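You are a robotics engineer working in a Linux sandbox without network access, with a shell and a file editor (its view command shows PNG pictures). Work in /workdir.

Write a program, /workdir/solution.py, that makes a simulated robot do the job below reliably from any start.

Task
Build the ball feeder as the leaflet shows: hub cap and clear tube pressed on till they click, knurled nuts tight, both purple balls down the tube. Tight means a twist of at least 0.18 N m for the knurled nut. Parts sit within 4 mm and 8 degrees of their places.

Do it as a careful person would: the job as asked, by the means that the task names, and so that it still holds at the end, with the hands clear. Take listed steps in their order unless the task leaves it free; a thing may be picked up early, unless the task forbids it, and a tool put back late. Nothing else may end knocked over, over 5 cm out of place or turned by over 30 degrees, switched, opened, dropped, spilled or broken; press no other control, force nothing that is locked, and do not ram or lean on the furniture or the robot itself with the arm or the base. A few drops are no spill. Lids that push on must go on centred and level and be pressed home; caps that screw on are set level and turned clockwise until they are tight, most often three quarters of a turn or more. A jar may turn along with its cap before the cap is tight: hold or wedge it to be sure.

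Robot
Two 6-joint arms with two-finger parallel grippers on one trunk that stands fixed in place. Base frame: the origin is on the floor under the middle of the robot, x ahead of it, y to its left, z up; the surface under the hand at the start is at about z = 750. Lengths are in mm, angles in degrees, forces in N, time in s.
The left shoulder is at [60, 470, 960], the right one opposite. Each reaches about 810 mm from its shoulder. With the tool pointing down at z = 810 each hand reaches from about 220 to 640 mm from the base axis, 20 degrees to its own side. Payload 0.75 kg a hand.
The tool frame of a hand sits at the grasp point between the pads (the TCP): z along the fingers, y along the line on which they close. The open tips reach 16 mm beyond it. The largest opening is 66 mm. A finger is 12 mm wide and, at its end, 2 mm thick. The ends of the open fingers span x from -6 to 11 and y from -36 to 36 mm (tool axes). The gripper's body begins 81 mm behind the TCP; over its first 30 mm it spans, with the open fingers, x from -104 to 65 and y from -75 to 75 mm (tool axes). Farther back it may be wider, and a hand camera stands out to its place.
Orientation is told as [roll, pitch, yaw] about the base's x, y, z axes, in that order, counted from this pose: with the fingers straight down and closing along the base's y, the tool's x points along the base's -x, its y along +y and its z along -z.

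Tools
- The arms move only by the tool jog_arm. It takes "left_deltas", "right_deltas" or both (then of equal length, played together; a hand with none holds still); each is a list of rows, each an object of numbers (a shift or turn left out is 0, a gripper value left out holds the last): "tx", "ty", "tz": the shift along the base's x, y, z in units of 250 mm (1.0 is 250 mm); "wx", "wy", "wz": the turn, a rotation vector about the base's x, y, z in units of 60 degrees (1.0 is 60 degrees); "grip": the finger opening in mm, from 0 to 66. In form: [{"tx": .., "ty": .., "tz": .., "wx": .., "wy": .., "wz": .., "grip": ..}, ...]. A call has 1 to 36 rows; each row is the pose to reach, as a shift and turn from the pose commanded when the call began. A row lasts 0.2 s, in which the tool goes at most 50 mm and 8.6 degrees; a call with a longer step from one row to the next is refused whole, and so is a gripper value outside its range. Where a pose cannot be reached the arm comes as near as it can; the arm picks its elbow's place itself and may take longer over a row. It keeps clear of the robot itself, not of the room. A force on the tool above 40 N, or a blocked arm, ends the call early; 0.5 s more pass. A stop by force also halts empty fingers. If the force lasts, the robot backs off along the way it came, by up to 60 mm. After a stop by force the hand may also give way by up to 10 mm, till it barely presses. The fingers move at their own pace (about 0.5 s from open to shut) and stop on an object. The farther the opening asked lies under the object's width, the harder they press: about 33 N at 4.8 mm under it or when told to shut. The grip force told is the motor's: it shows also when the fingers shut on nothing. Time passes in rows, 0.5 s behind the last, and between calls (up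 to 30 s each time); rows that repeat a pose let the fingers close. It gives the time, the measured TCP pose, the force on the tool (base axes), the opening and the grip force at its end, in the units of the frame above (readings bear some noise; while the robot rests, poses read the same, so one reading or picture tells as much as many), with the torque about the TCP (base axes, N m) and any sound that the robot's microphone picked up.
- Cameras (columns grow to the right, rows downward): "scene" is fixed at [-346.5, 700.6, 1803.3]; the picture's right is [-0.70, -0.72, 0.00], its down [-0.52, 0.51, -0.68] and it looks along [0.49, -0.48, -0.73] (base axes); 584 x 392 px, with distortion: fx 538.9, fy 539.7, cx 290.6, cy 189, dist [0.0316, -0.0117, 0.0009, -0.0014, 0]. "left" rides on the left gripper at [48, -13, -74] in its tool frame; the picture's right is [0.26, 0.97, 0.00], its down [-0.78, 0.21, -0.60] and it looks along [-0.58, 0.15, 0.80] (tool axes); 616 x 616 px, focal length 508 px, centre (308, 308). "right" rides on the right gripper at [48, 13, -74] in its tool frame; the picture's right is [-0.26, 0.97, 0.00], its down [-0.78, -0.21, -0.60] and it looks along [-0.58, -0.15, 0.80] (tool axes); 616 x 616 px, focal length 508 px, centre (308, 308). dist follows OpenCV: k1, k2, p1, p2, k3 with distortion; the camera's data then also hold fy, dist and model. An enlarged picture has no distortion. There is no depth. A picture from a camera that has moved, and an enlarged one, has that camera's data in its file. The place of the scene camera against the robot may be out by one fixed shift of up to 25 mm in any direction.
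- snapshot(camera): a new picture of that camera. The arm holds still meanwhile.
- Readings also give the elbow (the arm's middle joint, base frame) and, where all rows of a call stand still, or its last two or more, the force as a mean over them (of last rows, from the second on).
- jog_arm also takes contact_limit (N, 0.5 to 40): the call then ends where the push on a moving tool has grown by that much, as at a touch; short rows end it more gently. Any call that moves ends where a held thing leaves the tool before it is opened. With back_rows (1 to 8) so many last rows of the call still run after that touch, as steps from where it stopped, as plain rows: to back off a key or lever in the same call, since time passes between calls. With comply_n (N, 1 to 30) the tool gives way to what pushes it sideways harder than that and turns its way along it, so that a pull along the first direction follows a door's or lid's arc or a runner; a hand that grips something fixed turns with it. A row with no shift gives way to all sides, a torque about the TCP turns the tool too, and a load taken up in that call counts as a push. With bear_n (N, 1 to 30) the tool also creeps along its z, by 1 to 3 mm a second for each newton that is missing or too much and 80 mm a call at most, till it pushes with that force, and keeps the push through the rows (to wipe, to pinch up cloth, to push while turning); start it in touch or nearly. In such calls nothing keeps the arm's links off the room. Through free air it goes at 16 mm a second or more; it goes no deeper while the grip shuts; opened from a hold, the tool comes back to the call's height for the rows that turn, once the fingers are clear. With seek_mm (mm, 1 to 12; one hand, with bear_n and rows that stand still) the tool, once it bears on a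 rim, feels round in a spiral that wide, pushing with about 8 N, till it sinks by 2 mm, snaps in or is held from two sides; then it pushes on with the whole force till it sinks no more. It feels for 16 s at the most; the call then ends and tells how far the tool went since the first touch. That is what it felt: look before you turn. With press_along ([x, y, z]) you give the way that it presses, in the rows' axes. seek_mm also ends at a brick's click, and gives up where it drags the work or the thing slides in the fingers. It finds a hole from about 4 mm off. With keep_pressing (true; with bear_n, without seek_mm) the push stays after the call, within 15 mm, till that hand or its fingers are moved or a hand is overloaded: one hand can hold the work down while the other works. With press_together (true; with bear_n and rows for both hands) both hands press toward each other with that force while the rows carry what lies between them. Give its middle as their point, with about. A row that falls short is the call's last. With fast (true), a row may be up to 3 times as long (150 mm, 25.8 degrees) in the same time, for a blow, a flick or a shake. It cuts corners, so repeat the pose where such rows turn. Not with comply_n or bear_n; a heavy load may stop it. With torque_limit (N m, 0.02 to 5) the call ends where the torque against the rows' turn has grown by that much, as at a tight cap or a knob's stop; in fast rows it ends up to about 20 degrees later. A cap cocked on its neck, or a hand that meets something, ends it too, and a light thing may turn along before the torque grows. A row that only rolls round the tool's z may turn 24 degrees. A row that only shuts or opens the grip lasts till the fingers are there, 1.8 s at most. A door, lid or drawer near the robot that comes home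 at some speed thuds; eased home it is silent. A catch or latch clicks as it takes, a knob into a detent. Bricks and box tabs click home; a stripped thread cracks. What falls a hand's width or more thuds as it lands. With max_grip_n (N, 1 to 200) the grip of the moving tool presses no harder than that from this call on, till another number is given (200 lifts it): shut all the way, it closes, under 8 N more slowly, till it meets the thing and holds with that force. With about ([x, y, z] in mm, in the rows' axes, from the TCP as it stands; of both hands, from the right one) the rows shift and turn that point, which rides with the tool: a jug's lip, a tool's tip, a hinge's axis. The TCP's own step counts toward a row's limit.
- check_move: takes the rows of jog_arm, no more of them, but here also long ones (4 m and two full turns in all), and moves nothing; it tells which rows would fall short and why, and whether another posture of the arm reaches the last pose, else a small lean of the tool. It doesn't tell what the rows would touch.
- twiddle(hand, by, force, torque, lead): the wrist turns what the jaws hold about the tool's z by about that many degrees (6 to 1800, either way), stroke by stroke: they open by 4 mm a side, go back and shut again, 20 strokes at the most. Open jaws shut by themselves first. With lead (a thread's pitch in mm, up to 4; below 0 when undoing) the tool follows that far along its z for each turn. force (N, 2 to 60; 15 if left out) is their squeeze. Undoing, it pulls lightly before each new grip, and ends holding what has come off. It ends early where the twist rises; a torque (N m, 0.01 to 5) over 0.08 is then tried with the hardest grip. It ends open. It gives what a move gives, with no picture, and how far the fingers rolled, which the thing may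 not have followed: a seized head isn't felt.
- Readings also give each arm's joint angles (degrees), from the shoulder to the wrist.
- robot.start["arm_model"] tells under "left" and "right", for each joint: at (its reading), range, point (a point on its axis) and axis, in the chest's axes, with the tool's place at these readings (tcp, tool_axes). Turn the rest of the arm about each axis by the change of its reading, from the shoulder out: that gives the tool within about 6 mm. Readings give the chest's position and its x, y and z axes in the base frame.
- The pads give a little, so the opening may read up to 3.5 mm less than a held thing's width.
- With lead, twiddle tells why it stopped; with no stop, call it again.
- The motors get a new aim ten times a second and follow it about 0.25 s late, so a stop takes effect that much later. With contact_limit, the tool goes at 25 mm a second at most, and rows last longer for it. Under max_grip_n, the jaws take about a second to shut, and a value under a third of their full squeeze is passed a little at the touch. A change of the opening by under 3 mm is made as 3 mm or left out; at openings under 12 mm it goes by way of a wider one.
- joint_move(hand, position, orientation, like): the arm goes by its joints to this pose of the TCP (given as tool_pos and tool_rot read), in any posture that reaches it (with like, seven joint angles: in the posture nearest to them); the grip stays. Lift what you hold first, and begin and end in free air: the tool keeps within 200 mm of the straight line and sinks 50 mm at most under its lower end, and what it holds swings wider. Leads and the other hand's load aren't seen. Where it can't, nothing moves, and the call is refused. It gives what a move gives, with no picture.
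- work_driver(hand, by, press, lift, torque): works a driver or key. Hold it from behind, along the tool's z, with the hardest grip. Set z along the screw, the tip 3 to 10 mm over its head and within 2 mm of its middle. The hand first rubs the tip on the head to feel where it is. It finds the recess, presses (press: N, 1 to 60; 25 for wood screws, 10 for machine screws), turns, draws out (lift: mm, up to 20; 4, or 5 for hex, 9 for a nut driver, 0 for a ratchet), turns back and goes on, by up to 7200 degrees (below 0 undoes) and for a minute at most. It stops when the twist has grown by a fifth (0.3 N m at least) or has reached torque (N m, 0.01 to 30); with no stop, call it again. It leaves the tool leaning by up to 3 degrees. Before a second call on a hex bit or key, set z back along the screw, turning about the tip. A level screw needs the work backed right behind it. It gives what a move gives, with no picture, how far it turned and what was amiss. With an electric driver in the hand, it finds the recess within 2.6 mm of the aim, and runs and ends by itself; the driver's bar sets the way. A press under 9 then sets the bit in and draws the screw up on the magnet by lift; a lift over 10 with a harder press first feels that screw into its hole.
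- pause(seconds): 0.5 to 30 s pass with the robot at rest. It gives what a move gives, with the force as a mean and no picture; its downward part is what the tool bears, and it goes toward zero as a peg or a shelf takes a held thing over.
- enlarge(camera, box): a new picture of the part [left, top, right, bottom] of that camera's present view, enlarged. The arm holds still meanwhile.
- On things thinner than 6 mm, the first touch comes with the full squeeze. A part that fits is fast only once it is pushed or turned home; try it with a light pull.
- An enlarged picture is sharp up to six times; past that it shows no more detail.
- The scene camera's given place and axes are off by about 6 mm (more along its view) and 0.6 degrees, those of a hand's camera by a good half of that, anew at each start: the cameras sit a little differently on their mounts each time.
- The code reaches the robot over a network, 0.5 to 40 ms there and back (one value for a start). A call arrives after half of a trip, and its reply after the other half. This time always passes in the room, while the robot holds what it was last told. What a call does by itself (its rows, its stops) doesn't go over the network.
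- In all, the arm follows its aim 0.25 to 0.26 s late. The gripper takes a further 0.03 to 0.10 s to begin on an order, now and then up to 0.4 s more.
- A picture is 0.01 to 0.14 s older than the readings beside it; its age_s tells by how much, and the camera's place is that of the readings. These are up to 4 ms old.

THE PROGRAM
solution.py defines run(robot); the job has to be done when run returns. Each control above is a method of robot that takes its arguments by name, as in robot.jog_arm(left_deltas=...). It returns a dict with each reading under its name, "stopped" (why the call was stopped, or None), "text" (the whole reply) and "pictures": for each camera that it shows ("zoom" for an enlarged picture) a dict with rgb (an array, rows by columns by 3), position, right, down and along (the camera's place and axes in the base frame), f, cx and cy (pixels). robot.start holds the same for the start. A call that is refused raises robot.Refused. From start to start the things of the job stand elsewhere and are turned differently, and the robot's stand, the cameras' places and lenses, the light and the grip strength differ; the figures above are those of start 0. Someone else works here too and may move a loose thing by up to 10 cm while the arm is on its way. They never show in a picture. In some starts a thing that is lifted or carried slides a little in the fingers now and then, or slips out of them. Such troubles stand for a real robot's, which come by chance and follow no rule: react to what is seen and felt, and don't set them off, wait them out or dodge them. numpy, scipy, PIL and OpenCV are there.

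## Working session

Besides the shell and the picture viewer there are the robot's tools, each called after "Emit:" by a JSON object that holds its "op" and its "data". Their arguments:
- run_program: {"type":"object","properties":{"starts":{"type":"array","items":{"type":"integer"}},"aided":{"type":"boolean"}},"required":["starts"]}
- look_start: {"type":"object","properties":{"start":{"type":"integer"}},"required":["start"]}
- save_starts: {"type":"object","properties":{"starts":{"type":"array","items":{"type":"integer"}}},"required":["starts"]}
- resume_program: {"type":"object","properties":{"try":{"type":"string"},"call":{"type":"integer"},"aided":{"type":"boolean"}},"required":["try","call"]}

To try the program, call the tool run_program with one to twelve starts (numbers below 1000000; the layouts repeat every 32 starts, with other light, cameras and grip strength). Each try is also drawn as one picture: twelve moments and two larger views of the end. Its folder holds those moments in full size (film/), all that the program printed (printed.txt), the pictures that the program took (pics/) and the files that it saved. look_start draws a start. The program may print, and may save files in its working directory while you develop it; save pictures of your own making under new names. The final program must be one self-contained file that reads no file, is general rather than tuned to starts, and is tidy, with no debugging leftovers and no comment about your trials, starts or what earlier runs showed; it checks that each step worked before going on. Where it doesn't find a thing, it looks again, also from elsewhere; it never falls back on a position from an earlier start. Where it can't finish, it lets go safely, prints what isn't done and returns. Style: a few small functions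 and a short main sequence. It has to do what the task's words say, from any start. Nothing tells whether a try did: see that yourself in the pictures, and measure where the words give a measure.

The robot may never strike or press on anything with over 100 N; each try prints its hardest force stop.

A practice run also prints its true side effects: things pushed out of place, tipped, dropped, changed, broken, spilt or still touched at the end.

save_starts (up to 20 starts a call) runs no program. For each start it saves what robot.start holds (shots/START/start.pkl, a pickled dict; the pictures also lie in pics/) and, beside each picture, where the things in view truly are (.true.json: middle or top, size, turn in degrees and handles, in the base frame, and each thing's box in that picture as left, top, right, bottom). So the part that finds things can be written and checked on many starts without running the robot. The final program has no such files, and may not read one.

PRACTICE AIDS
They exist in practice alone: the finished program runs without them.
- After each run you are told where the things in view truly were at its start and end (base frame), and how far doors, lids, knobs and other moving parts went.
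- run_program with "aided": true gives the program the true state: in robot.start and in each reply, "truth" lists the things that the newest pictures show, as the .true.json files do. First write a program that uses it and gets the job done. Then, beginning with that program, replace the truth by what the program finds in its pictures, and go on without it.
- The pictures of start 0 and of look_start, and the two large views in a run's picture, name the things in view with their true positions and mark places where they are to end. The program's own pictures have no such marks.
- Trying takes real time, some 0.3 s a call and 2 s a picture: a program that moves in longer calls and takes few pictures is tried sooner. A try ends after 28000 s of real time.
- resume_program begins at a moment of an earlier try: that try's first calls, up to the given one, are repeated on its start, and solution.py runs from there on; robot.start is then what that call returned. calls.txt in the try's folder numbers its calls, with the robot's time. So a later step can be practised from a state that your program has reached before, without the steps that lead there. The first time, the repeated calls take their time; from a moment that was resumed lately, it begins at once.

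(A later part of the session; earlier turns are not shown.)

```bash
cd /workdir && cat src/d_arm.py src/e_bench.py
```

```text
# ---------------------------------------------------------------- the arms

UPPER_ARM, UPPER_BEND, FOREARM, HAND_LENGTH = 305.85, 11.228, 300, 200
JOINT_LOW = np.array([-150, -60, 33, -110, 14, -168])
JOINT_HIGH = np.array([150, 67, 158, 110, 120, 168])
JOINT_SLACK = np.array([.12, .55, .35, .1, .2, .1])
SLACK_GROWTH = np.array([0, .007, .002, 0, 0, 0])  # for each degree that the upper arm leans out
PITCH_JOINTS = np.array([0, 1, 1, 0, 1, 0])
JOINT_STIFFNESS = np.array([80, 330, 300, 60, 100, 25])  # N m per radian
ROW_KEYS = ("tx", "ty", "tz", "wx", "wy", "wz")
ROW_UNITS = np.array([250, 250, 250, 60, 60, 60])
OPEN = 66
DECK_FRONT, DECK_TOP, COLUMN_RADIUS = 123, -127, 80
# How far joint zeros, the camera's mount and the shoulder's place may be off.
CALIBRATION_DOUBT = np.r_[[3] * 6, [.15] * 3, [.2] * 3, 999, 999, 10, .3, .3, .3]


def forward(angles):
    """Tool poses in the shoulder's frame."""
    q = np.radians(angles)
    upper, fore = q[..., 1] + np.radians(UPPER_BEND), q[..., 1] + q[..., 2]
    out = UPPER_ARM * np.sin(upper) + FOREARM * np.sin(fore)
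    wrist = [out * np.cos(q[..., 0]), out * np.sin(q[..., 0]),
             UPPER_ARM * np.cos(upper) + FOREARM * np.cos(fore)]
    T = np.zeros(q.shape[:-1] + (4, 4)) + np.eye(4)
    T[..., :3, :3] = (Rotation.from_euler("ZY", np.stack([q[..., 0], fore], -1))
                      * Rotation.from_euler("ZYZ", q[..., 3:])).as_matrix()
    T[..., :3, 3] = np.stack(wrist, -1) + HAND_LENGTH * T[..., :3, 2]
    return T


def backward(T):
    """Joint angles for tool poses in the shoulder's frame; out of reach, the arm is stretched."""
    x, y, z = np.moveaxis(T[..., :3, 3] - HAND_LENGTH * T[..., :3, 2], -1, 0)
    span = (x * x + y * y + z * z - UPPER_ARM ** 2 - FOREARM ** 2) / (2 * UPPER_ARM * FOREARM)
    elbow, swing = np.arccos(np.clip(span, -1, .985)), np.arctan2(y, x)
    upper = np.arctan2(np.hypot(x, y), z) - np.arctan2(FOREARM * np.sin(elbow),
                                                       UPPER_ARM + FOREARM * np.cos(elbow))
    c, s, cf, sf = np.cos(swing), np.sin(swing), np.cos(upper + elbow), np.sin(upper + elbow)
    axes = np.array([[c * cf, s * cf, -sf], [-s, c, 0 * c], [c * sf, s * sf, cf]])
    Q = np.moveaxis(axes, (0, 1), (-2, -1)) @ T[..., :3, :3]
    angles = [swing, upper, elbow, np.arctan2(Q[..., 1, 2], Q[..., 0, 2]),
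              np.arccos(np.clip(Q[..., 2, 2], -1, 1)), np.arctan2(Q[..., 2, 1], -Q[..., 2, 0])]
    return np.degrees(np.stack(angles, -1)) + (0, -UPPER_BEND, UPPER_BEND, 0, 0, 0)


def deck_room(T):
    """How far the hand is from the robot's deck and the arm's column, for tool poses in the shoulder's frame."""
    x, y, z = np.moveaxis(T[..., :3, :3] @ HAND_POINTS.T + T[..., :3, 3:], -2, 0)
    return np.minimum(np.maximum(x - DECK_FRONT, z - DECK_TOP), np.hypot(x, y) - COLUMN_RADIUS).min(-1)


def between(corners, step=.5):
    """A dense path of joint angles through the corners."""
    legs = [np.linspace(a, b, int(np.abs(b - a).max() / step) + 2) for a, b in zip(corners, corners[1:])]
    return np.vstack(legs)


class Arm:
    """One arm: its readings, its calibration against the bench, and its moves."""

    def __init__(self, robot, side):
        self.robot, self.side, self.sign = robot, side, 1 if side == "left" else -1
        self.shoulder = np.array([60, 470 * self.sign, 960])
        self.slack, self.held, self.fixes, self.mat_tone = np.zeros(6), None, [], None
        self.clicked = False
        self.read(robot.start)
        self.aimed = self.angles
        given = View(robot.start["pictures"][side]).given
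        self.mount = inv(pose(self.shoulder) @ forward(self.angles)) @ given
        self.expected = np.r_[np.zeros(12), self.shoulder - (470, -40, 757), 0, 0, 0]
        self.calibration = self.expected.copy()

    def read(self, reply):
        T = pose(np.array(reply[self.side + "_tool_pos"]) - self.shoulder)
        T[:3, :3] = Rotation.from_euler("xyz", reply[self.side + "_tool_rot"], degrees=True).as_matrix()
        self.angles, self.reply = backward(T @ FINGERS_DOWN), reply
        self.clicked |= "snap" in str(reply.get("heard"))
        self.gap = reply[self.side + "_finger_gap"]
        self.force = np.array(reply[self.side + "_contact_force"])
        self.torque = np.array(reply[self.side + "_ft_torque"])
        return reply

    def tool(self, angles=None, calibration=None):
        """Where the tool truly is at these joint readings."""
        x = self.calibration if calibration is None else calibration
        return pose(x[12:15], x[15:]) @ forward((self.angles if angles is None else angles) + x[:6])

    def camera(self, angles, calibration=None):
        x = self.calibration if calibration is None else calibration
        return self.tool(angles, x) @ pose(x[6:9], x[9:12]) @ self.mount

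    def joints(self, T):
        x = self.calibration
        return backward(inv(pose(x[12:15], x[15:])) @ T) - x[:6]

    def room(self, angles):
        """The room to the deck, both as the robot reckons it and as it truly is."""
        return np.minimum(deck_room(forward(angles)), deck_room(forward(angles + self.calibration[:6])))

    def strain(self, angles):
        """A cost that grows toward the joints' limits and the deck, and is infinite beyond them."""
        room = np.minimum(angles - JOINT_LOW, JOINT_HIGH - angles) / (20, 6, 14, 70, 20, 30)
        room = np.concatenate([room, (self.room(angles)[..., None] - 4) / 20], -1)
        return np.where((room > 0).all(-1), (np.maximum(0, 1 - room) ** 2).sum(-1), np.inf)

    def add_fix(self, angles, T, information):
        """Takes in a measured pose of the camera."""
        spread = inv(information + np.eye(6) * 1e-3) + np.diag(np.repeat([.15, .03], 3) ** 2)
        self.fixes.append((angles, T, np.linalg.cholesky(inv(spread)).T))
        self.recalibrate(angles)

    def recalibrate(self, angles):
        """Fits the calibration to all fixes, most closely to those near these joint angles."""
        readings, poses, weights = map(np.array, zip(*self.fixes))
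        near = np.exp(-(norm(readings - angles, axis=1) / 25) ** 2)
        weights = weights * (.3 + .7 * near)[:, None, None]

        def misfit(x):
            errors = weights @ offset(self.camera(readings, x), poses)[..., None]
            return np.r_[errors.ravel(), (x - self.expected) / CALIBRATION_DOUBT]

        self.calibration = least_squares(misfit, self.calibration, loss="soft_l1", f_scale=1.5).x

    def learn_mount(self, views):
        """Finds the open fingers in the views, which tells where the tool is for the camera."""
        tips = Shape([finger(side, np.add(FINGER_TIP, (0, self.gap / 2, 0))) for side in (-1, 1)])
        keep = tips.edges[:, 2] > -15
        tips.edges, tips.is_hole = tips.edges[keep], tips.is_hole[keep]
        for view in views:
            view.T, view.fingers = self.mount, []
        shifts = patch(9, .75, np.arange(-18, 18.1, 1.5)) @ self.mount[:3, :3].T
        scores = sum(view.contrast(tips, np.eye(4), "grey", shifts, band=1)[0] for view in views)
        T, met = fit(views, tips, pose(shifts[scores.argmax()]), [2, 2, 2, .3, .3, .3],
                     (1.2, .8, .6, .4, .4))
        if met > .7:
            self.expected[6:12] = offset(inv(T), np.eye(4))
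            self.calibration[6:12] = self.expected[6:12]
            self.recalibrate(self.angles)
        return met > .7

    def picture(self, box=None):
        """A new view, posed as the calibration has it."""
        if box is None:
            picture = self.robot.snapshot(camera=self.side)["pictures"][self.side]
        else:
            picture = self.robot.enlarge(camera=self.side, box=box)["pictures"]["zoom"]
        view = View(picture, self.mat_tone)
        self.mat_tone = view.mat_tone
        view.angles = self.angles = backward(pose(-self.shoulder) @ view.given @ inv(self.mount))
        self.place(view)
        return view

    def place(self, view):
        view.T = self.camera(view.angles)
        tool = inv(view.T) @ self.tool(view.angles)
        view.fingers = [(FINGERS[k], tool @ pose((0, k * self.gap / 2, 0))) for k in (-1, 1)]
        if self.held:
            view.fingers.append((self.held.kind.shape, tool @ self.held.hold))

    def send(self, steps, grip=None, **options):
        """One call of the arm: steps are shifts and turns from the pose commanded last."""
        rows = [dict(zip(ROW_KEYS, (step / ROW_UNITS).tolist())) for step in steps]
        if grip is not None:
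            rows[0]["grip"] = float(np.clip(grip, 0, OPEN))
        try:
            reply = self.read(self.robot.jog_arm(**{self.side + "_deltas": rows}, **options))
        except self.robot.Refused as refusal:
            raise Trouble("a move was refused: %s" % refusal)
        if reply["stopped"] or "out of reach" in reply["text"]:
            self.aimed, self.slack = self.angles, np.zeros(6)
            why = reply["stopped"] or "out of reach"
            raise (Resisted if "torque grew" in why else Trouble)("the %s arm: %s" % (self.side, why))
        if self.lost_hold():
            raise Trouble("the %s slipped out of the fingers" % self.held.name)

    def lost_hold(self):
        return self.held is not None and self.gap < self.held.width - 4

    def origin(self, trust):
        """Where a move starts: with full trust at the readings, with none where the last was aimed."""
        return self.aimed + trust * (self.angles - self.aimed)

    def follow(self, path, pace=40., trust=1., led=1, **options):
        """Runs along a dense path of joint angles, leading the led joints by their friction's slack."""
        path = np.vstack([self.origin(trust), path])
        aims, haste = [path[0] + self.slack], 3 if options.get("fast") else 1
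        for before, after in zip(path, path[1:]):
            band = JOINT_SLACK + SLACK_GROWTH * max(after[1], 0)
            self.slack = np.clip(self.slack + 4 * led * (after - before), -band, band)
            aims.append(after + self.slack)
        aims, self.aimed = np.array(aims), path[-1]
        steps = offset(forward(aims[1:]), forward(aims[:-1]))
        spent = np.maximum(norm(steps[:, :3], axis=1) / pace, norm(steps[:, 3:], axis=1) / min(pace, 8))
        spent = np.r_[0, np.cumsum(spent / haste + 1e-9)]
        speeds = np.ones(int(spent[-1] + 1.9))
        speeds[[0, -1]] = .55
        marks = np.r_[0, np.cumsum(speeds), speeds.sum()] * spent[-1] / speeds.sum()
        poses = forward(np.array([np.interp(marks, spent, joint) for joint in aims.T]).T)
        for first in range(0, len(poses) - 1, 36):
            self.send(offset(poses[first + 1:first + 37], poses[first]), **options)

    def straight(self, *goals, pace=10., trust=1., **options):
        """Moves the tool along straight lines through the poses."""
        path, start = [], self.tool(self.origin(trust))
        for goal in goals:
            step = offset(goal, start)
            n = int(norm(step) / 2) + 2
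            path += [moved(start, step * k / n) for k in range(1, n + 1)]
            start = goal
        self.follow(self.joints(np.array(path)), pace, trust, **options)

    def shift(self, step, pace=6.):
        """Moves the command on by the step, whatever holds the tool up."""
        self.straight(moved(self.tool(self.aimed), step), pace=pace, trust=0)

    def correct(self, step):
        """Shifts the tool by a small step. It goes up and down for it, since joints at rest stick."""
        aim = moved(self.tool(self.aimed), step)
        self.straight(above(aim, 10), aim, pace=5, trust=0, led=PITCH_JOINTS)

    def aim_at(self, angles):
        poses = forward(np.linspace(self.aimed, angles, 4))
        self.aimed = angles
        self.send(offset(poses[1:], poses[0]))

    def push(self, point, force):
        """Leads the soft joints on, so that the point pushes harder by about this force."""
        local = carry(inv(self.tool()), point)
        shifts = np.array([carry(T, local) - point for T in self.tool(self.angles + .01 * np.eye(6))])
        self.aim_at(self.aimed + np.degrees(shifts @ force / np.radians(.01) / 1000 / JOINT_STIFFNESS))

    def relax(self):
        """Takes the command back to where the tool is, so that it presses on nothing."""
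        self.aimed, self.slack = self.aimed + self.slack, np.zeros(6)
        self.aim_at(self.angles)

    def grip(self, opening, rows=1, **options):
        self.send(np.zeros((rows, 6)), opening, **options)


# ---------------------------------------------------------------- the bench

SIGHT_LINE = unit(np.array([-.38, 0, .95]))
# For the left arm (mirrored for the right): the point looked at, its distance, yaw and tilt.
BASE_VIEWS = [((-20, 0, 20), 290, -70, -10), ((-30, 20, 20), 290, 5, 10)]
MAT_VIEWS = [((-150, 40, 0), 330, -50, -18), ((-20, 190, 0), 330, -10, 0),
             ((-165, 170, 0), 330, -40, -22), ((-150, 320, 0), 330, 30, -15),
             ((-30, 360, 0), 330, -20, -10)]


class Part:
    """One part of the kit, and its seat on the part that takes it (its host; None is the base).

    The entry is how far above its seat the part first meets something. T is its pose if that is
    known, the hold its pose in the hand, and the leads are places where to look for it.
    The fall is where it slipped out, and the failures are the arms and tool poses of failed grips.
    It is placed once it was let go on its seat, and mounted once it was seen there.
    """

    def __init__(self, name, host, seat, entry):
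        self.name, self.kind, self.host, self.seat, self.entry = name, KINDS[name], host, seat, entry
        self.T, self.hold, self.fall, self.leads, self.failures = None, None, None, [], []
        self.placed = self.mounted = False

    @property
    def middle(self):
        return carry(self.T, self.kind.shape.middle)


def kit():
    """The parts in the leaflet's order."""
    servo = Part("servo", None, pose((0, 10, 18), (0, 0, -90)), 25.5)
    bridge = Part("bridge", None, pose((32, 0, 56), (0, 0, 90)), 43)
    tube = Part("tube", bridge, pose((0, 0, 28)), 7)
    return [servo, Part("chute", None, pose((-22, -37.1, 18), (0, 0, -90)), 3),
            Part("shelf", None, pose((32, 0, 51), (0, 0, 90)), 48),
            Part("wheel", servo, pose((10, 0, 39)), 37), Part("cap", servo, pose((10, 0, 69)), 7),
            bridge, *[Part("nut", None, pose((*post, 90)), 9) for post in POSTS],
            tube, *[Part("ball", tube, pose((0, 0, 51.5)), 0) for _ in range(2)]]


def shift_base(views, T, step, others, riders):
    """Shifts and turns the base by a few such steps, to where its outline suits the wood's colour."""
    shifts, options = patch(3 * step, step * .75), []
    for angle in np.arange(-3, 4) * step * .6:
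        U = T @ spin(angle)
        hiding = others + [(shape, U @ V) for shape, V in riders]
        sums = [view.contrast(SLAB, U, "wood", shifts, hiding, step) for view in views]
        worth = sum(total for total, _ in sums) / (sum(count for _, count in sums) + 50)
        worth -= .01 * (norm(shifts, axis=1) + abs(angle)) / step
        options.append((worth.max(), pose(shifts[worth.argmax()]) @ U))
    return max(options, key=lambda option: option[0])[1]


class Bench:
    """What is known of the work place, and looking and moving about in it."""

    def __init__(self, robot):
        self.robot, self.arms = robot, [Arm(robot, "left"), Arm(robot, "right")]
        self.base, self.parts, self.busy = np.eye(4), kit(), self.arms[0]

    def things(self, but=()):
        """The shape and pose of all that stands on the bench."""
        return [(BASE, self.base), (FITTINGS, np.eye(4))] + [
            (p.kind.shape, p.T) for p in self.parts if p.T is not None and p not in but]

    def loose(self):
        """The parts that are neither placed nor in a hand."""
        return [p for p in self.parts if not p.placed and all(arm.held is not p for arm in self.arms)]

    def perched(self, part):
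        """Whether the part was last seen up on the work."""
        return part.T is not None and BASE.distance(carry(inv(self.base) @ part.T, part.kind.skin)) < 5

    def seat(self, part):
        return (part.host.T if part.host else self.base) @ part.seat

    def clearance(self, points, but=(), reach=30.):
        """How near the points come to the bench or to anything on it."""
        on_mat = ((points[:, :2] > MAT[0] - 2) & (points[:, :2] < MAT[1] + 2)).all(1)
        reach = min(reach, (points[:, 2] - np.where(on_mat, 0, TABLE_LEVEL)).min())
        low, high = points.min(0), points.max(0)
        for shape, T in self.things(but):
            middle = carry(T, shape.middle)
            if norm(middle - np.clip(middle, low, high)) < shape.radius + reach:
                reach = shape.distance(carry(inv(T), points), reach)
        return reach

    def load(self, arm):
        """Points on the hand and on what it holds, in the tool frame."""
        points = [PALM_SKIN, hand_skin(arm.gap)[::4]]
        if arm.held:
            points.append(carry(arm.held.hold, arm.held.kind.skin))
        return np.vstack(points)

    def travel(self, arm, goal, grip=OPEN):
        """Goes to the joint angles in an arc that is high enough, with the other arm out of the way."""
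        for other in self.arms:
            if other is not arm:
                self.park(other)
        self.busy = arm
        self.arc(arm, goal, None if arm.held else grip)

    def arc(self, arm, goal, grip=None):
        load, ends, options = self.load(arm), np.array([arm.angles, goal]), []
        heights = arm.tool(ends)[:, 2, 3]
        levers = np.radians(norm(forward(ends)[:, :2, 3], axis=1))
        for level in (0, 70, 100, 130, 170, 210, 250, 300):
            tops = ends - np.outer(np.maximum(level - heights, 0) / levers, np.eye(6)[1])
            path = between(tops, 2.5)
            gaps = [self.clearance(carry(T, load)) for T in arm.tool(path)] + [7 * arm.room(path).min()]
            options.append((min(gaps), -level, tops))
            if min(gaps) > 25:
                break
        tops = max(options, key=lambda option: option[:2])[2]
        arm.follow(between([ends[0], *tops, ends[1]]), grip=grip)

    def park(self, arm):
        goal = np.array([-8 * arm.sign, 5, 85, 0, 90, 0])
        if np.abs(arm.angles - goal).max() > 5:
            self.arc(arm, goal)

    def aim(self, arm, point, distance, yaw, tilt, lowest=0):
        """Joint angles from which the camera sees the point well, turned about as wished."""
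        wishes = [(abs(a) / 30 + abs(b - tilt) / 10, hand_pose(yaw + a, b))
                  for a in range(-180, 180, 15) for b in np.r_[tilt, -40:51:10]]
        costs, poses = map(np.array, zip(*wishes))
        poses[:, :3, 3] = point - poses[:, :3, :3] @ (arm.mount[:3, 3] * (1, 0, 1) + distance * SIGHT_LINE)
        angles, load = arm.joints(poses), self.load(arm)
        costs = costs + arm.strain(angles) + np.where(poses[:, 2, 3] < lowest, np.inf, 0)
        for i in np.argsort(costs)[:np.isfinite(costs).sum()]:
            if self.clearance(carry(poses[i], load)) > 22:
                return angles[i]
        return None

    def look(self, arm, box=None):
        """Takes a picture and lets its grid lines refine the arm's calibration."""
        view = arm.picture(box)
        fix = fix_camera(view, view.grid_lines(), view.T, (2, .5))
        say("   look", fix and offset(fix[0], view.T))
        if fix:
            arm.add_fix(view.angles, *fix)
            arm.place(view)
        return view

    def anchor(self, arm, view, reach):
        """Fixes a camera that is far off: the grid gives all but whole steps, the base gives those."""
        lines = view.grid_lines()
        fix = len(lines[0]) > 400 and fix_camera(view, lines, rough_camera(view, lines), (10, 2))
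        if not fix:
            return False
        steps, scores = np.arange(-reach, reach + 1, GRID), []
        shifts = [pose((x, y, 0)) for x in steps for y in steps]
        for shift in shifts:
            view.T = shift @ fix[0]
            total, count = view.contrast(SLAB, np.eye(4), "wood", np.zeros((1, 3)), band=4)
            scores.append(total[0] / (count + 150))
        best = np.argsort(scores)[::-1]
        if scores[best[0]] < .35 or scores[best[0]] < 1.15 * scores[best[1]]:
            return False
        arm.add_fix(view.angles, shifts[best[0]] @ fix[0], fix[1])
        return True

    def calibrate(self, arm):
        """Finds the base from high up, then views it from several sides."""
        views = []
        for x, y, yaw in ((300, 130, -20), (340, 40, -30), (270, 200, -15), (380, 120, -40), (300, 0, 0)):
            T = pose((x, y * arm.sign, 1060) - arm.shoulder) @ hand_pose(yaw * arm.sign)
            self.travel(arm, backward(T))
            views.append(arm.picture())
            if self.anchor(arm, views[-1], 220):
                break
        else:
            raise Trouble("the feeder's base was not found")
        for point, distance, yaw, tilt in BASE_VIEWS:
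            point = np.multiply(point, (1, arm.sign, 1))
            self.travel(arm, self.aim(arm, point, distance, yaw * arm.sign, tilt, 150))
            views.append(arm.picture())
            self.anchor(arm, views[-1], 40)
        views += self.sweep(arm)
        if not arm.learn_mount(views[:4]) and not arm.learn_mount(views[4:]):
            raise Trouble("the %s camera does not show its fingers" % arm.side)
        for view in views:
            arm.place(view)
        return views

    def sweep(self, arm, turn=0):
        """Views of this arm's half of the mat."""
        views = []
        for point, distance, yaw, tilt in MAT_VIEWS:
            point = np.multiply(point, (1, arm.sign, 1))
            goal = self.aim(arm, point, distance, (yaw + turn) * arm.sign, tilt, 150)
            if goal is not None:
                self.travel(arm, goal)
                views.append(self.look(arm))
        return views

    def nearest_arm(self, point):
        return min(self.arms, key=lambda arm: norm(arm.calibration[12:14] - point[:2]))

    def view_round(self, arm, point, distance, turns, tilt=0):
        """Views of the point from several sides."""
        x, y = point[:2] - arm.calibration[12:14]
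        views = []
        for turn in turns:
            goal = self.aim(arm, point, distance, np.degrees(np.arctan2(y, x)) + turn, tilt, 70)
            if goal is not None:
                self.travel(arm, goal)
                views.append(self.look(arm))
        return views

    def follow_base(self, views, searches=((), (3, 1.5), (8, 4, 2), (12, 12, 8, 4, 2), (32, 20, 12, 8, 4, 2))):
        """Fits the base, which may have slid, with all that is mounted on it. Gives the share that fits."""
        mounted = [part for part in self.parts if part.mounted and part.T is not None]
        riders = [(part.kind.shape, inv(self.base) @ part.T) for part in mounted if part.name != "tube"]
        others, results = self.things(mounted)[1:], []
        for steps in searches:
            T = self.base
            for step in steps:
                T = shift_base(views, T, step, others, riders)
            results.append(fit(views, BASE, T, (3, 3, .01, .01, .01, 2), (4, 3, 2, 1.5, 1, .7, .5), others,
                               riders=riders))
            say("   base", offset(results[-1][0], self.base)[[0, 1, 5]], "at", offset(results[-1][0], np.eye(4))[[0, 1, 5]], "met %.2f" % results[-1][1])
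            if results[-1][1] > .7:
                break
        return max(results, key=lambda result: result[1])

    def check_base(self, view):
        """Lets the base follow a view that shows it well. False if the view speaks against its pose."""
        if len(view.outline(BASE, self.base, self.things()[1:])[0]) < 100:
            return True
        T, met = self.follow_base([view], [()])
        if met > .72:
            self.move_base(T)
        return met > .45

    def find_base(self):
        """Views the work from two sides with an empty hand, from more if the base is not clear."""
        arm = min(self.arms, key=lambda arm: (arm.held is not None, arm is not self.busy))
        for distance, turns in ((270, (30, -35)), (350, (-60, 0, 55))):
            views = self.view_round(arm, carry(self.base, (0, 0, 30)), distance, turns)
            T, met = self.follow_base(views)
            if met > .55:
                self.move_base(T)
                return views
        raise Trouble("the feeder's base was not found")

    def move_base(self, T):
        for part in self.parts:
            if part.mounted and part.T is not None:
                part.T = T @ inv(self.base) @ part.T
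        self.base = T
```

```bash
cd /workdir && cat src/f_plan.py src/g_handle.py
```

```text
# ---------------------------------------------------------------- choosing grips

APPROACH = 70
HAND_CORNERS = np.vstack([PALM_SKIN[ConvexHull(PALM_SKIN).vertices], FINGER_TIP])
PUT_DOWN_COST = 4


def reach_costs(arm, tools, lift):
    """How awkward the tool poses are for the arm, with the way to them from behind and from above."""
    stages = (tools, tools @ pose((0, 0, -APPROACH)), above(tools, lift))
    tilt, roll = 180 - lean(tools), np.abs(tools[..., 2, 1])
    return np.max([arm.strain(arm.joints(T)) for T in stages], 0) + (tilt / 45) ** 2 + (roll / .15) ** 2


def finger_room(bench, part, T, tool, gap):
    """How much room the hand has round the part at the pose T."""
    palm = carry(tool, PALM_SKIN)
    return min(bench.clearance(carry(tool, hand_skin(gap)), [part], 8),
               bench.clearance(palm, [part], 24) / 3, part.kind.shape.distance(carry(inv(T), palm), 16) / 2)


def crowding(room):
    return 6 * (1 - min(room, 8) / 8) ** 2 if room > .8 else np.inf


class Station:
    """A place of a part, and for each arm, like pose and grip what it costs to hold the part there."""

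    def __init__(self, bench, part, T, lift=40, rest=False):
        self.bench, self.part, self.T, self.rest, self.checked = bench, part, T, rest, set()
        self.poses = T @ part.kind.symmetry
        self.tools = self.poses[:, None] @ part.kind.grips
        lowest = (self.tools[..., 2, :3] @ HAND_CORNERS.T).min(-1) + self.tools[..., 2, 3]
        usable = (np.abs(self.tools[..., 2, 1]) < .6) & (self.tools[..., 2, 2] < -.15)
        usable &= lowest > floor_under(T[:3, 3]) + .8
        self.costs = np.full((2,) + usable.shape, np.inf)
        if usable.any():
            for costs, arm in zip(self.costs, bench.arms):
                costs[usable] = reach_costs(arm, self.tools[usable], lift)

    def check(self, side, grip):
        """Adds the cost of crowding to the best like pose. True if it was added before."""
        like = self.costs[side, :, grip].argmin()
        if (like, grip) in self.checked:
            return True
        gap = self.part.kind.widths[grip] + 7
        room = finger_room(self.bench, self.part, self.T, self.tools[like, grip], gap)
        self.costs[:, like, grip] += crowding(room)
        self.checked.add((like, grip))
        return False


def rest_places(bench, part):
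    """Free places on the mat where the part can be put down to be gripped anew."""
    kind, others, groups = part.kind, bench.things([part]), []
    obstacles = np.vstack([carry(T, shape.skin(15)) for shape, T in others[:1] + others[2:]]
                          + [FITTINGS.skin(25)])[:, :2]
    middle = (bench.arms[0].calibration[13] + bench.arms[1].calibration[13]) / 2
    spots = np.array([(x, y) for x in range(-150, 41, 10) for y in range(-300, 301, 10)], float)
    room = norm(spots[:, None] - obstacles, axis=2).min(1)
    worth = np.where(room > 20, np.minimum(room, 60) - .1 * np.abs(spots[:, 1] - middle), -np.inf)
    turns = [spin(yaw) @ posture for posture in kind.stands
             for yaw in range(0, 360 // len(kind.symmetry) if posture[2, 2] > .99 else 360, 20)]

    def free(T):
        points = carry(T, kind.skin)
        return (floor_under(points + (-8, 0, 0)).min() == 0
                and bench.clearance(points + (0, 0, 12), [part], 12) > 11
                and norm(points[::5, None, :2] - obstacles, axis=2).min() > 12)

    while sum(map(bool, groups)) < 10 and np.isfinite(worth.max()):
        spot = spots[worth.argmax()]
        worth[norm(spots - spot, axis=1) < 45] = -np.inf
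        groups.append(list(filter(free, (resting(kind.shape, turn, spot) for turn in turns))))
    return sum(groups, [])


def cheapest_route(stations):
    """The cost and the carries (from, to, arm, grip) that bring a part from the first to the last."""
    grip_costs = stations[0].part.kind.grip_costs
    costs = np.array([station.costs.min(1) for station in stations])
    while True:
        to_go, rounds = np.r_[np.full(len(stations) - 1, np.inf), 0], []
        for _ in range(4 if len(stations) > 2 else 1):
            arrive = costs + to_go[:, None, None]
            arrive[0] = np.inf
            total = (costs + arrive.min(0) + grip_costs).reshape(len(stations), -1)
            rounds.append((total.argmin(1), arrive.argmin(0)))
            to_go = np.r_[total.min(1)[:-1] + PUT_DOWN_COST, 0]
        if not np.isfinite(to_go[0]):
            return np.inf, []
        route, here = [], 0
        for choices, targets in rounds[::-1]:
            side, grip = divmod(choices[here], len(grip_costs))
            route.append((here, targets[side, grip], side, grip))
            here = targets[side, grip]
            if here == len(stations) - 1:
                break
        fresh = [k for a, b, side, grip in route for k in (a, b) if not stations[k].check(side, grip)]
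        if not fresh:
            return to_go[0] - PUT_DOWN_COST, [(stations[a], stations[b], *way) for a, b, *way in route]
        for k in fresh:
            costs[k] = stations[k].costs.min(1)


def levelled(kind, T):
    """The like pose of a round part whose y axis is level."""
    if kind.name == "ball":
        return pose(carry(T, kind.shape.middle) - kind.shape.middle)
    return T @ spin(np.degrees(np.arctan2(T[2, 1], T[2, 0]))) if kind.round else T


def plan(bench, part):
    """The next carry: the arm, the part's pose, the grip, and a place to rest it or None for its seat."""
    here = Station(bench, part, levelled(part.kind, part.T))
    for side, tool in part.failures:
        here.costs[side] += 3 * np.exp(-3 * ((here.tools - tool)[..., :3, :3] ** 2).sum((-2, -1)))
    seat = Station(bench, part, bench.seat(part), part.entry + 30)
    cost, route = cheapest_route([here, seat])
    if cost > PUT_DOWN_COST + 3:
        rests = [Station(bench, part, T, rest=True) for T in rest_places(bench, part)]
        cost, route = cheapest_route([here, *rests, seat])
    if not route:
        raise Trouble("no way to carry the " + part.name)
    _, target, side, grip = route[0]
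    say("plan", part.name, "cost %.1f" % cost, [(bench.arms[s].side, divmod(int(g), 72)[0], "tilts", [round(float(180 - lean(k.tools[k.costs[s, :, g].argmin(), g]))) for k in (a, b)], b.T[:3, 3].round()) for a, b, s, g in route])
    return bench.arms[side], here.poses[here.costs[side, :, grip].argmin()], grip, target.T if target.rest else None


# ---------------------------------------------------------------- looking for parts, picking and placing

FINE = (2, 1.5, 1, .7, .5, .4)


def search(bench, views, parts, fall=None):
    """Gives those of the parts a pose that the views show. Returns the places of weaker finds."""
    kind, others = parts[0].kind, bench.things(parts)
    finds = Search(views, kind, others).finds()
    if fall is not None and not (finds and finds[0][0] > CLEAR):
        finds += [(.75 * score, T) for score, T in TumbleSearch(views, kind, others, fall).finds()]
        finds.sort(key=lambda find: -find[0])
    say("search", kind.name, *["%.2f %s %.0f |" % (s, T[:3, 3].round(1), lean(T)) for s, T in finds[:4]])
    sure = [T for score, T in finds if score > FOUND][:len(parts)]
    for part, T in zip(parts, sorted(sure, key=lambda T: -T[1, 3])):
        part.T = T
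    return [carry(T, kind.shape.middle) for score, T in finds[len(sure):] if score > SUSPECT][:2]


def survey(bench, views):
    """Seeks all loose parts whose place is not known in these views."""
    for kind in KINDS.values():
        missing = [part for part in bench.loose() if part.kind is kind and part.T is None]
        suspects = search(bench, views, missing) if missing else []
        for part in missing:
            part.leads = suspects[:]


def locate(bench, part):
    """Measures a loose part from near by. If it is not there, looks all over the bench from new sides."""
    fallen = part.fall is not None
    part.leads = [part.fall] * fallen + part.leads
    for turn in (0, -50, 45, None):
        for _ in range(5):
            if part.T is None and not part.leads:
                break
            spot = part.leads.pop(0) if part.T is None else part.middle
            distance, turns = (250, (-55, -5, 45)) if fallen else (200, (-40, 35))
            views = bench.view_round(bench.nearest_arm(spot), spot, distance + part.kind.shape.radius, turns)
            if bench.perched(part):
                score, part.T = refine(views, part.kind, part.T, bench.things([part]), (2, 2, 2, 3, 3, 3))
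                if score > FOUND:
                    return
            part.T = None
            search(bench, views, [part], spot if fallen else None)
            if part.T is not None and norm(part.middle - spot) < 30:
                return
        if turn is not None:
            survey(bench, [view for arm in bench.arms for view in bench.sweep(arm, turn)])
    raise Trouble("the %s was not found" % part.name)


def track(bench, part, views):
    """Refines the pose of a loose part. Trouble if it is not where it was."""
    others = bench.things([part])
    score, T = refine(views, part.kind, part.T, others, (2, 2, .3, .5, .5, 3))
    say("   track %.2f" % score, offset(T, part.T))
    newest = agreement(views[-1:], part.kind, T, others)[0]
    if score < .8 * FOUND or newest < .15 or norm(offset(T, part.T)[:3]) > 6:
        raise Trouble("the %s is not where it was" % part.name)
    part.T = T


def opening(bench, part, tool, width):
    """The widest opening of the fingers that leaves them room round the part."""
    gaps = [min(width + margin, OPEN) for margin in (20, 15, 11, 8)]
    return max(gaps, key=lambda gap: min(finger_room(bench, part, part.T, tool, gap), (gap - width) / 2.5))


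def line_up(arm, goal, points, tolerance, tries):
    """Corrects the tool's pose till the points that ride with it are over their places, and low enough."""
    for _ in range(tries):
        errors = carry(goal, points) - carry(arm.tool(), points)
        say("   line_up %.2f" % norm(errors[:, :2], axis=1).max(), errors.mean(0), offset(goal, arm.tool())[3:])
        if norm(errors[:, :2], axis=1).max() < tolerance and errors[:, 2].mean() > -1.5:
            break
        arm.correct(.8 * offset(goal, arm.tool()))


def pick(bench, arm, part, grip):
    """Grips the part and lifts it."""
    hold, width = inv(part.kind.grips[grip]), part.kind.widths[grip]

    def tool(back=0):
        return part.T @ inv(hold) @ pose((0, 0, -back))

    bench.travel(arm, arm.joints(tool(APPROACH)))
    views = [bench.look(arm)]
    track(bench, part, views)
    arm.straight(tool(30), pace=14)
    views.append(bench.look(arm))
    track(bench, part, views)
    gap = opening(bench, part, tool(), width)
    arm.straight(tool(14), grip=gap)
    arm.straight(tool(), pace=6)
    line_up(arm, tool(), [PAD], 1.2, 3)
    before = inv(arm.tool()) @ part.T
    arm.grip(0, 2)
    say("   closed", arm.gap, arm.reply[arm.side + "_grasp_force"], "moved", offset(before @ inv(part.T) @ arm.tool(), np.eye(4)))
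    if not width - 4.5 < arm.gap < width + 2:
        arm.grip(gap)
        arm.straight(tool(APPROACH))
        raise Trouble("the grip missed the " + part.name)
    part.hold = part.grasp = squared(moved(before, offset(inv(arm.tool()) @ part.T, before) / 2), hold)
    arm.held, part.T, part.width, part.leads, part.fall = part, None, arm.gap, [part.middle], None
    arm.straight(above(arm.tool(), max(45, part.entry + 10)))


def squared(hold, wish):
    """The hold once the fingers have centred the part and turned it square to their pads."""
    step = offset(hold @ inv(wish) @ pose(PAD), pose(PAD)) * (1, 0, 1, 0, 1, 0)
    return moved(pose(PAD), step) @ pose(-PAD) @ wish


def check_hold(arm, view):
    """Measures how the part lies in the fingers, where it may have slid."""
    part, view = arm.held, copy(view)
    view.T, view.fingers = inv(arm.tool(view.angles)) @ view.T, view.fingers[:2]
    score, part.hold = polish([view], part.kind, part.grasp, (), (.6, .15, .6, .2, 1.5, .2), FINE, PAD)
    say("   hold %.2f" % score, offset(part.hold @ inv(part.grasp) @ pose(PAD), pose(PAD)), "gap", arm.gap)
    shifts, guesses, slides = patch(10.5, 1.5)[:, [0, 2, 1]], [], []
    for pitch in range(-32, 33, 4) if part.name != "ball" else [0]:
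        T = pose(PAD, (0, pitch, 0)) @ pose(-PAD) @ part.grasp
        worth = agreement([view], part.kind, T, (), shifts, 1.5) - .002 * (norm(shifts, axis=1) + abs(pitch) / 2)
        guesses.append((worth.max(), pose(shifts[worth.argmax()]) @ T))
    for _, guess in sorted(guesses, key=lambda guess: -guess[0])[:3]:
        other, T = polish([view], part.kind, guess, (), (2, .15, 2, .2, 4, .2), FINE, PAD)
        slides.append((other - .005 * norm(offset(T, part.grasp)[3:]), T))
    other, T = max(slides, key=lambda slide: slide[0])
    say("   other %.2f" % other)
    if other > max(score + .12, FOUND):
        say("   SLID %.2f" % other, offset(T @ inv(part.grasp) @ pose(PAD), pose(PAD)))
        part.hold = part.grasp = T


def holding_costs(bench, arm, goal, lift):
    """For each like pose of the goal, what it costs to bring the part there as it is held."""
    part = arm.held
    likes = goal @ part.kind.symmetry
    tools = likes @ inv(part.hold)
    costs = np.where(tools[:, 2, 2] < 0, reach_costs(arm, tools, lift), np.inf)
    costs[costs > costs.min() + 6] = np.inf
    for i in np.flatnonzero(np.isfinite(costs)):
        costs[i] += crowding(max(1, finger_room(bench, part, likes[i], tools[i], arm.gap + 9)))
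    return costs


def best_way(bench, arm, goal, lift):
    """The turn from the goal to the like pose that suits the hand best."""
    costs = holding_costs(bench, arm, goal, lift)
    if not np.isfinite(costs.min()):
        raise Trouble("the %s cannot be brought there as it is held" % arm.held.name)
    return arm.held.kind.symmetry[costs.argmin()]


def let_go(bench, arm):
    """Opens the fingers as far as there is room, and backs away."""
    arm.relax()
    part, tool = arm.held, arm.tool()
    part.T, arm.held = tool @ part.hold, None
    arm.grip(opening(bench, part, tool, arm.gap + 1.5), 2)
    arm.straight(tool @ pose((0, 0, -15)), above(tool @ pose((0, 0, -45)), 25))


def lower_to(arm, goal, force=6.):
    """Lowers the tool to the goal, unless the force holds it up. Gives the height that is left."""
    for _ in range(12):
        height = arm.tool()[2, 3] - goal[2, 3]
        say("   lower", offset(arm.tool(), goal)[:3], "led %.1f" % (arm.tool()[2, 3] - arm.tool(arm.aimed)[2, 3]), arm.force)
        if height < .8 or arm.force[2] > force:
            break
        arm.shift(np.r_[0, 0, -np.clip(height + 2, 4, 20), 0, 0, 0])
    return arm.tool()[2, 3] - goal[2, 3]


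def put_down(bench, arm, place):
    """Stands the part on the mat."""
    part = arm.held
    place = place @ best_way(bench, arm, place, 40)
    bench.travel(arm, arm.joints(above(place, 40) @ inv(part.hold)))
    check_hold(arm, bench.look(arm))
    arm.straight(above(place, 12) @ inv(part.hold))
    arm.aimed = arm.angles
    if lower_to(arm, above(place, -.5) @ inv(part.hold)) > 8:
        raise Trouble("something lies under the " + part.name)
    let_go(bench, arm)


def set_aside(bench, arm):
    """Puts what the hand holds down on the free place that it reaches best."""
    places = rest_places(bench, arm.held)
    if not places:
        raise Trouble("there is no room for the " + arm.held.name)
    put_down(bench, arm, min(places, key=lambda T: holding_costs(bench, arm, T, 40).min()))


def fetch(bench, part):
    """Gets the part into a hand that can bring it to its seat, by way of rests on the mat if need be."""
    for _ in range(4):
        locate(bench, part)
        arm, part.T, grip, rest = plan(bench, part)
        part.failures.append((bench.arms.index(arm), part.T @ part.kind.grips[grip]))
        pick(bench, arm, part, grip)
        part.failures.pop()
        if rest is None:
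            return arm
        put_down(bench, arm, rest)
    raise Trouble("no grip brings the %s to its seat" % part.name)
```

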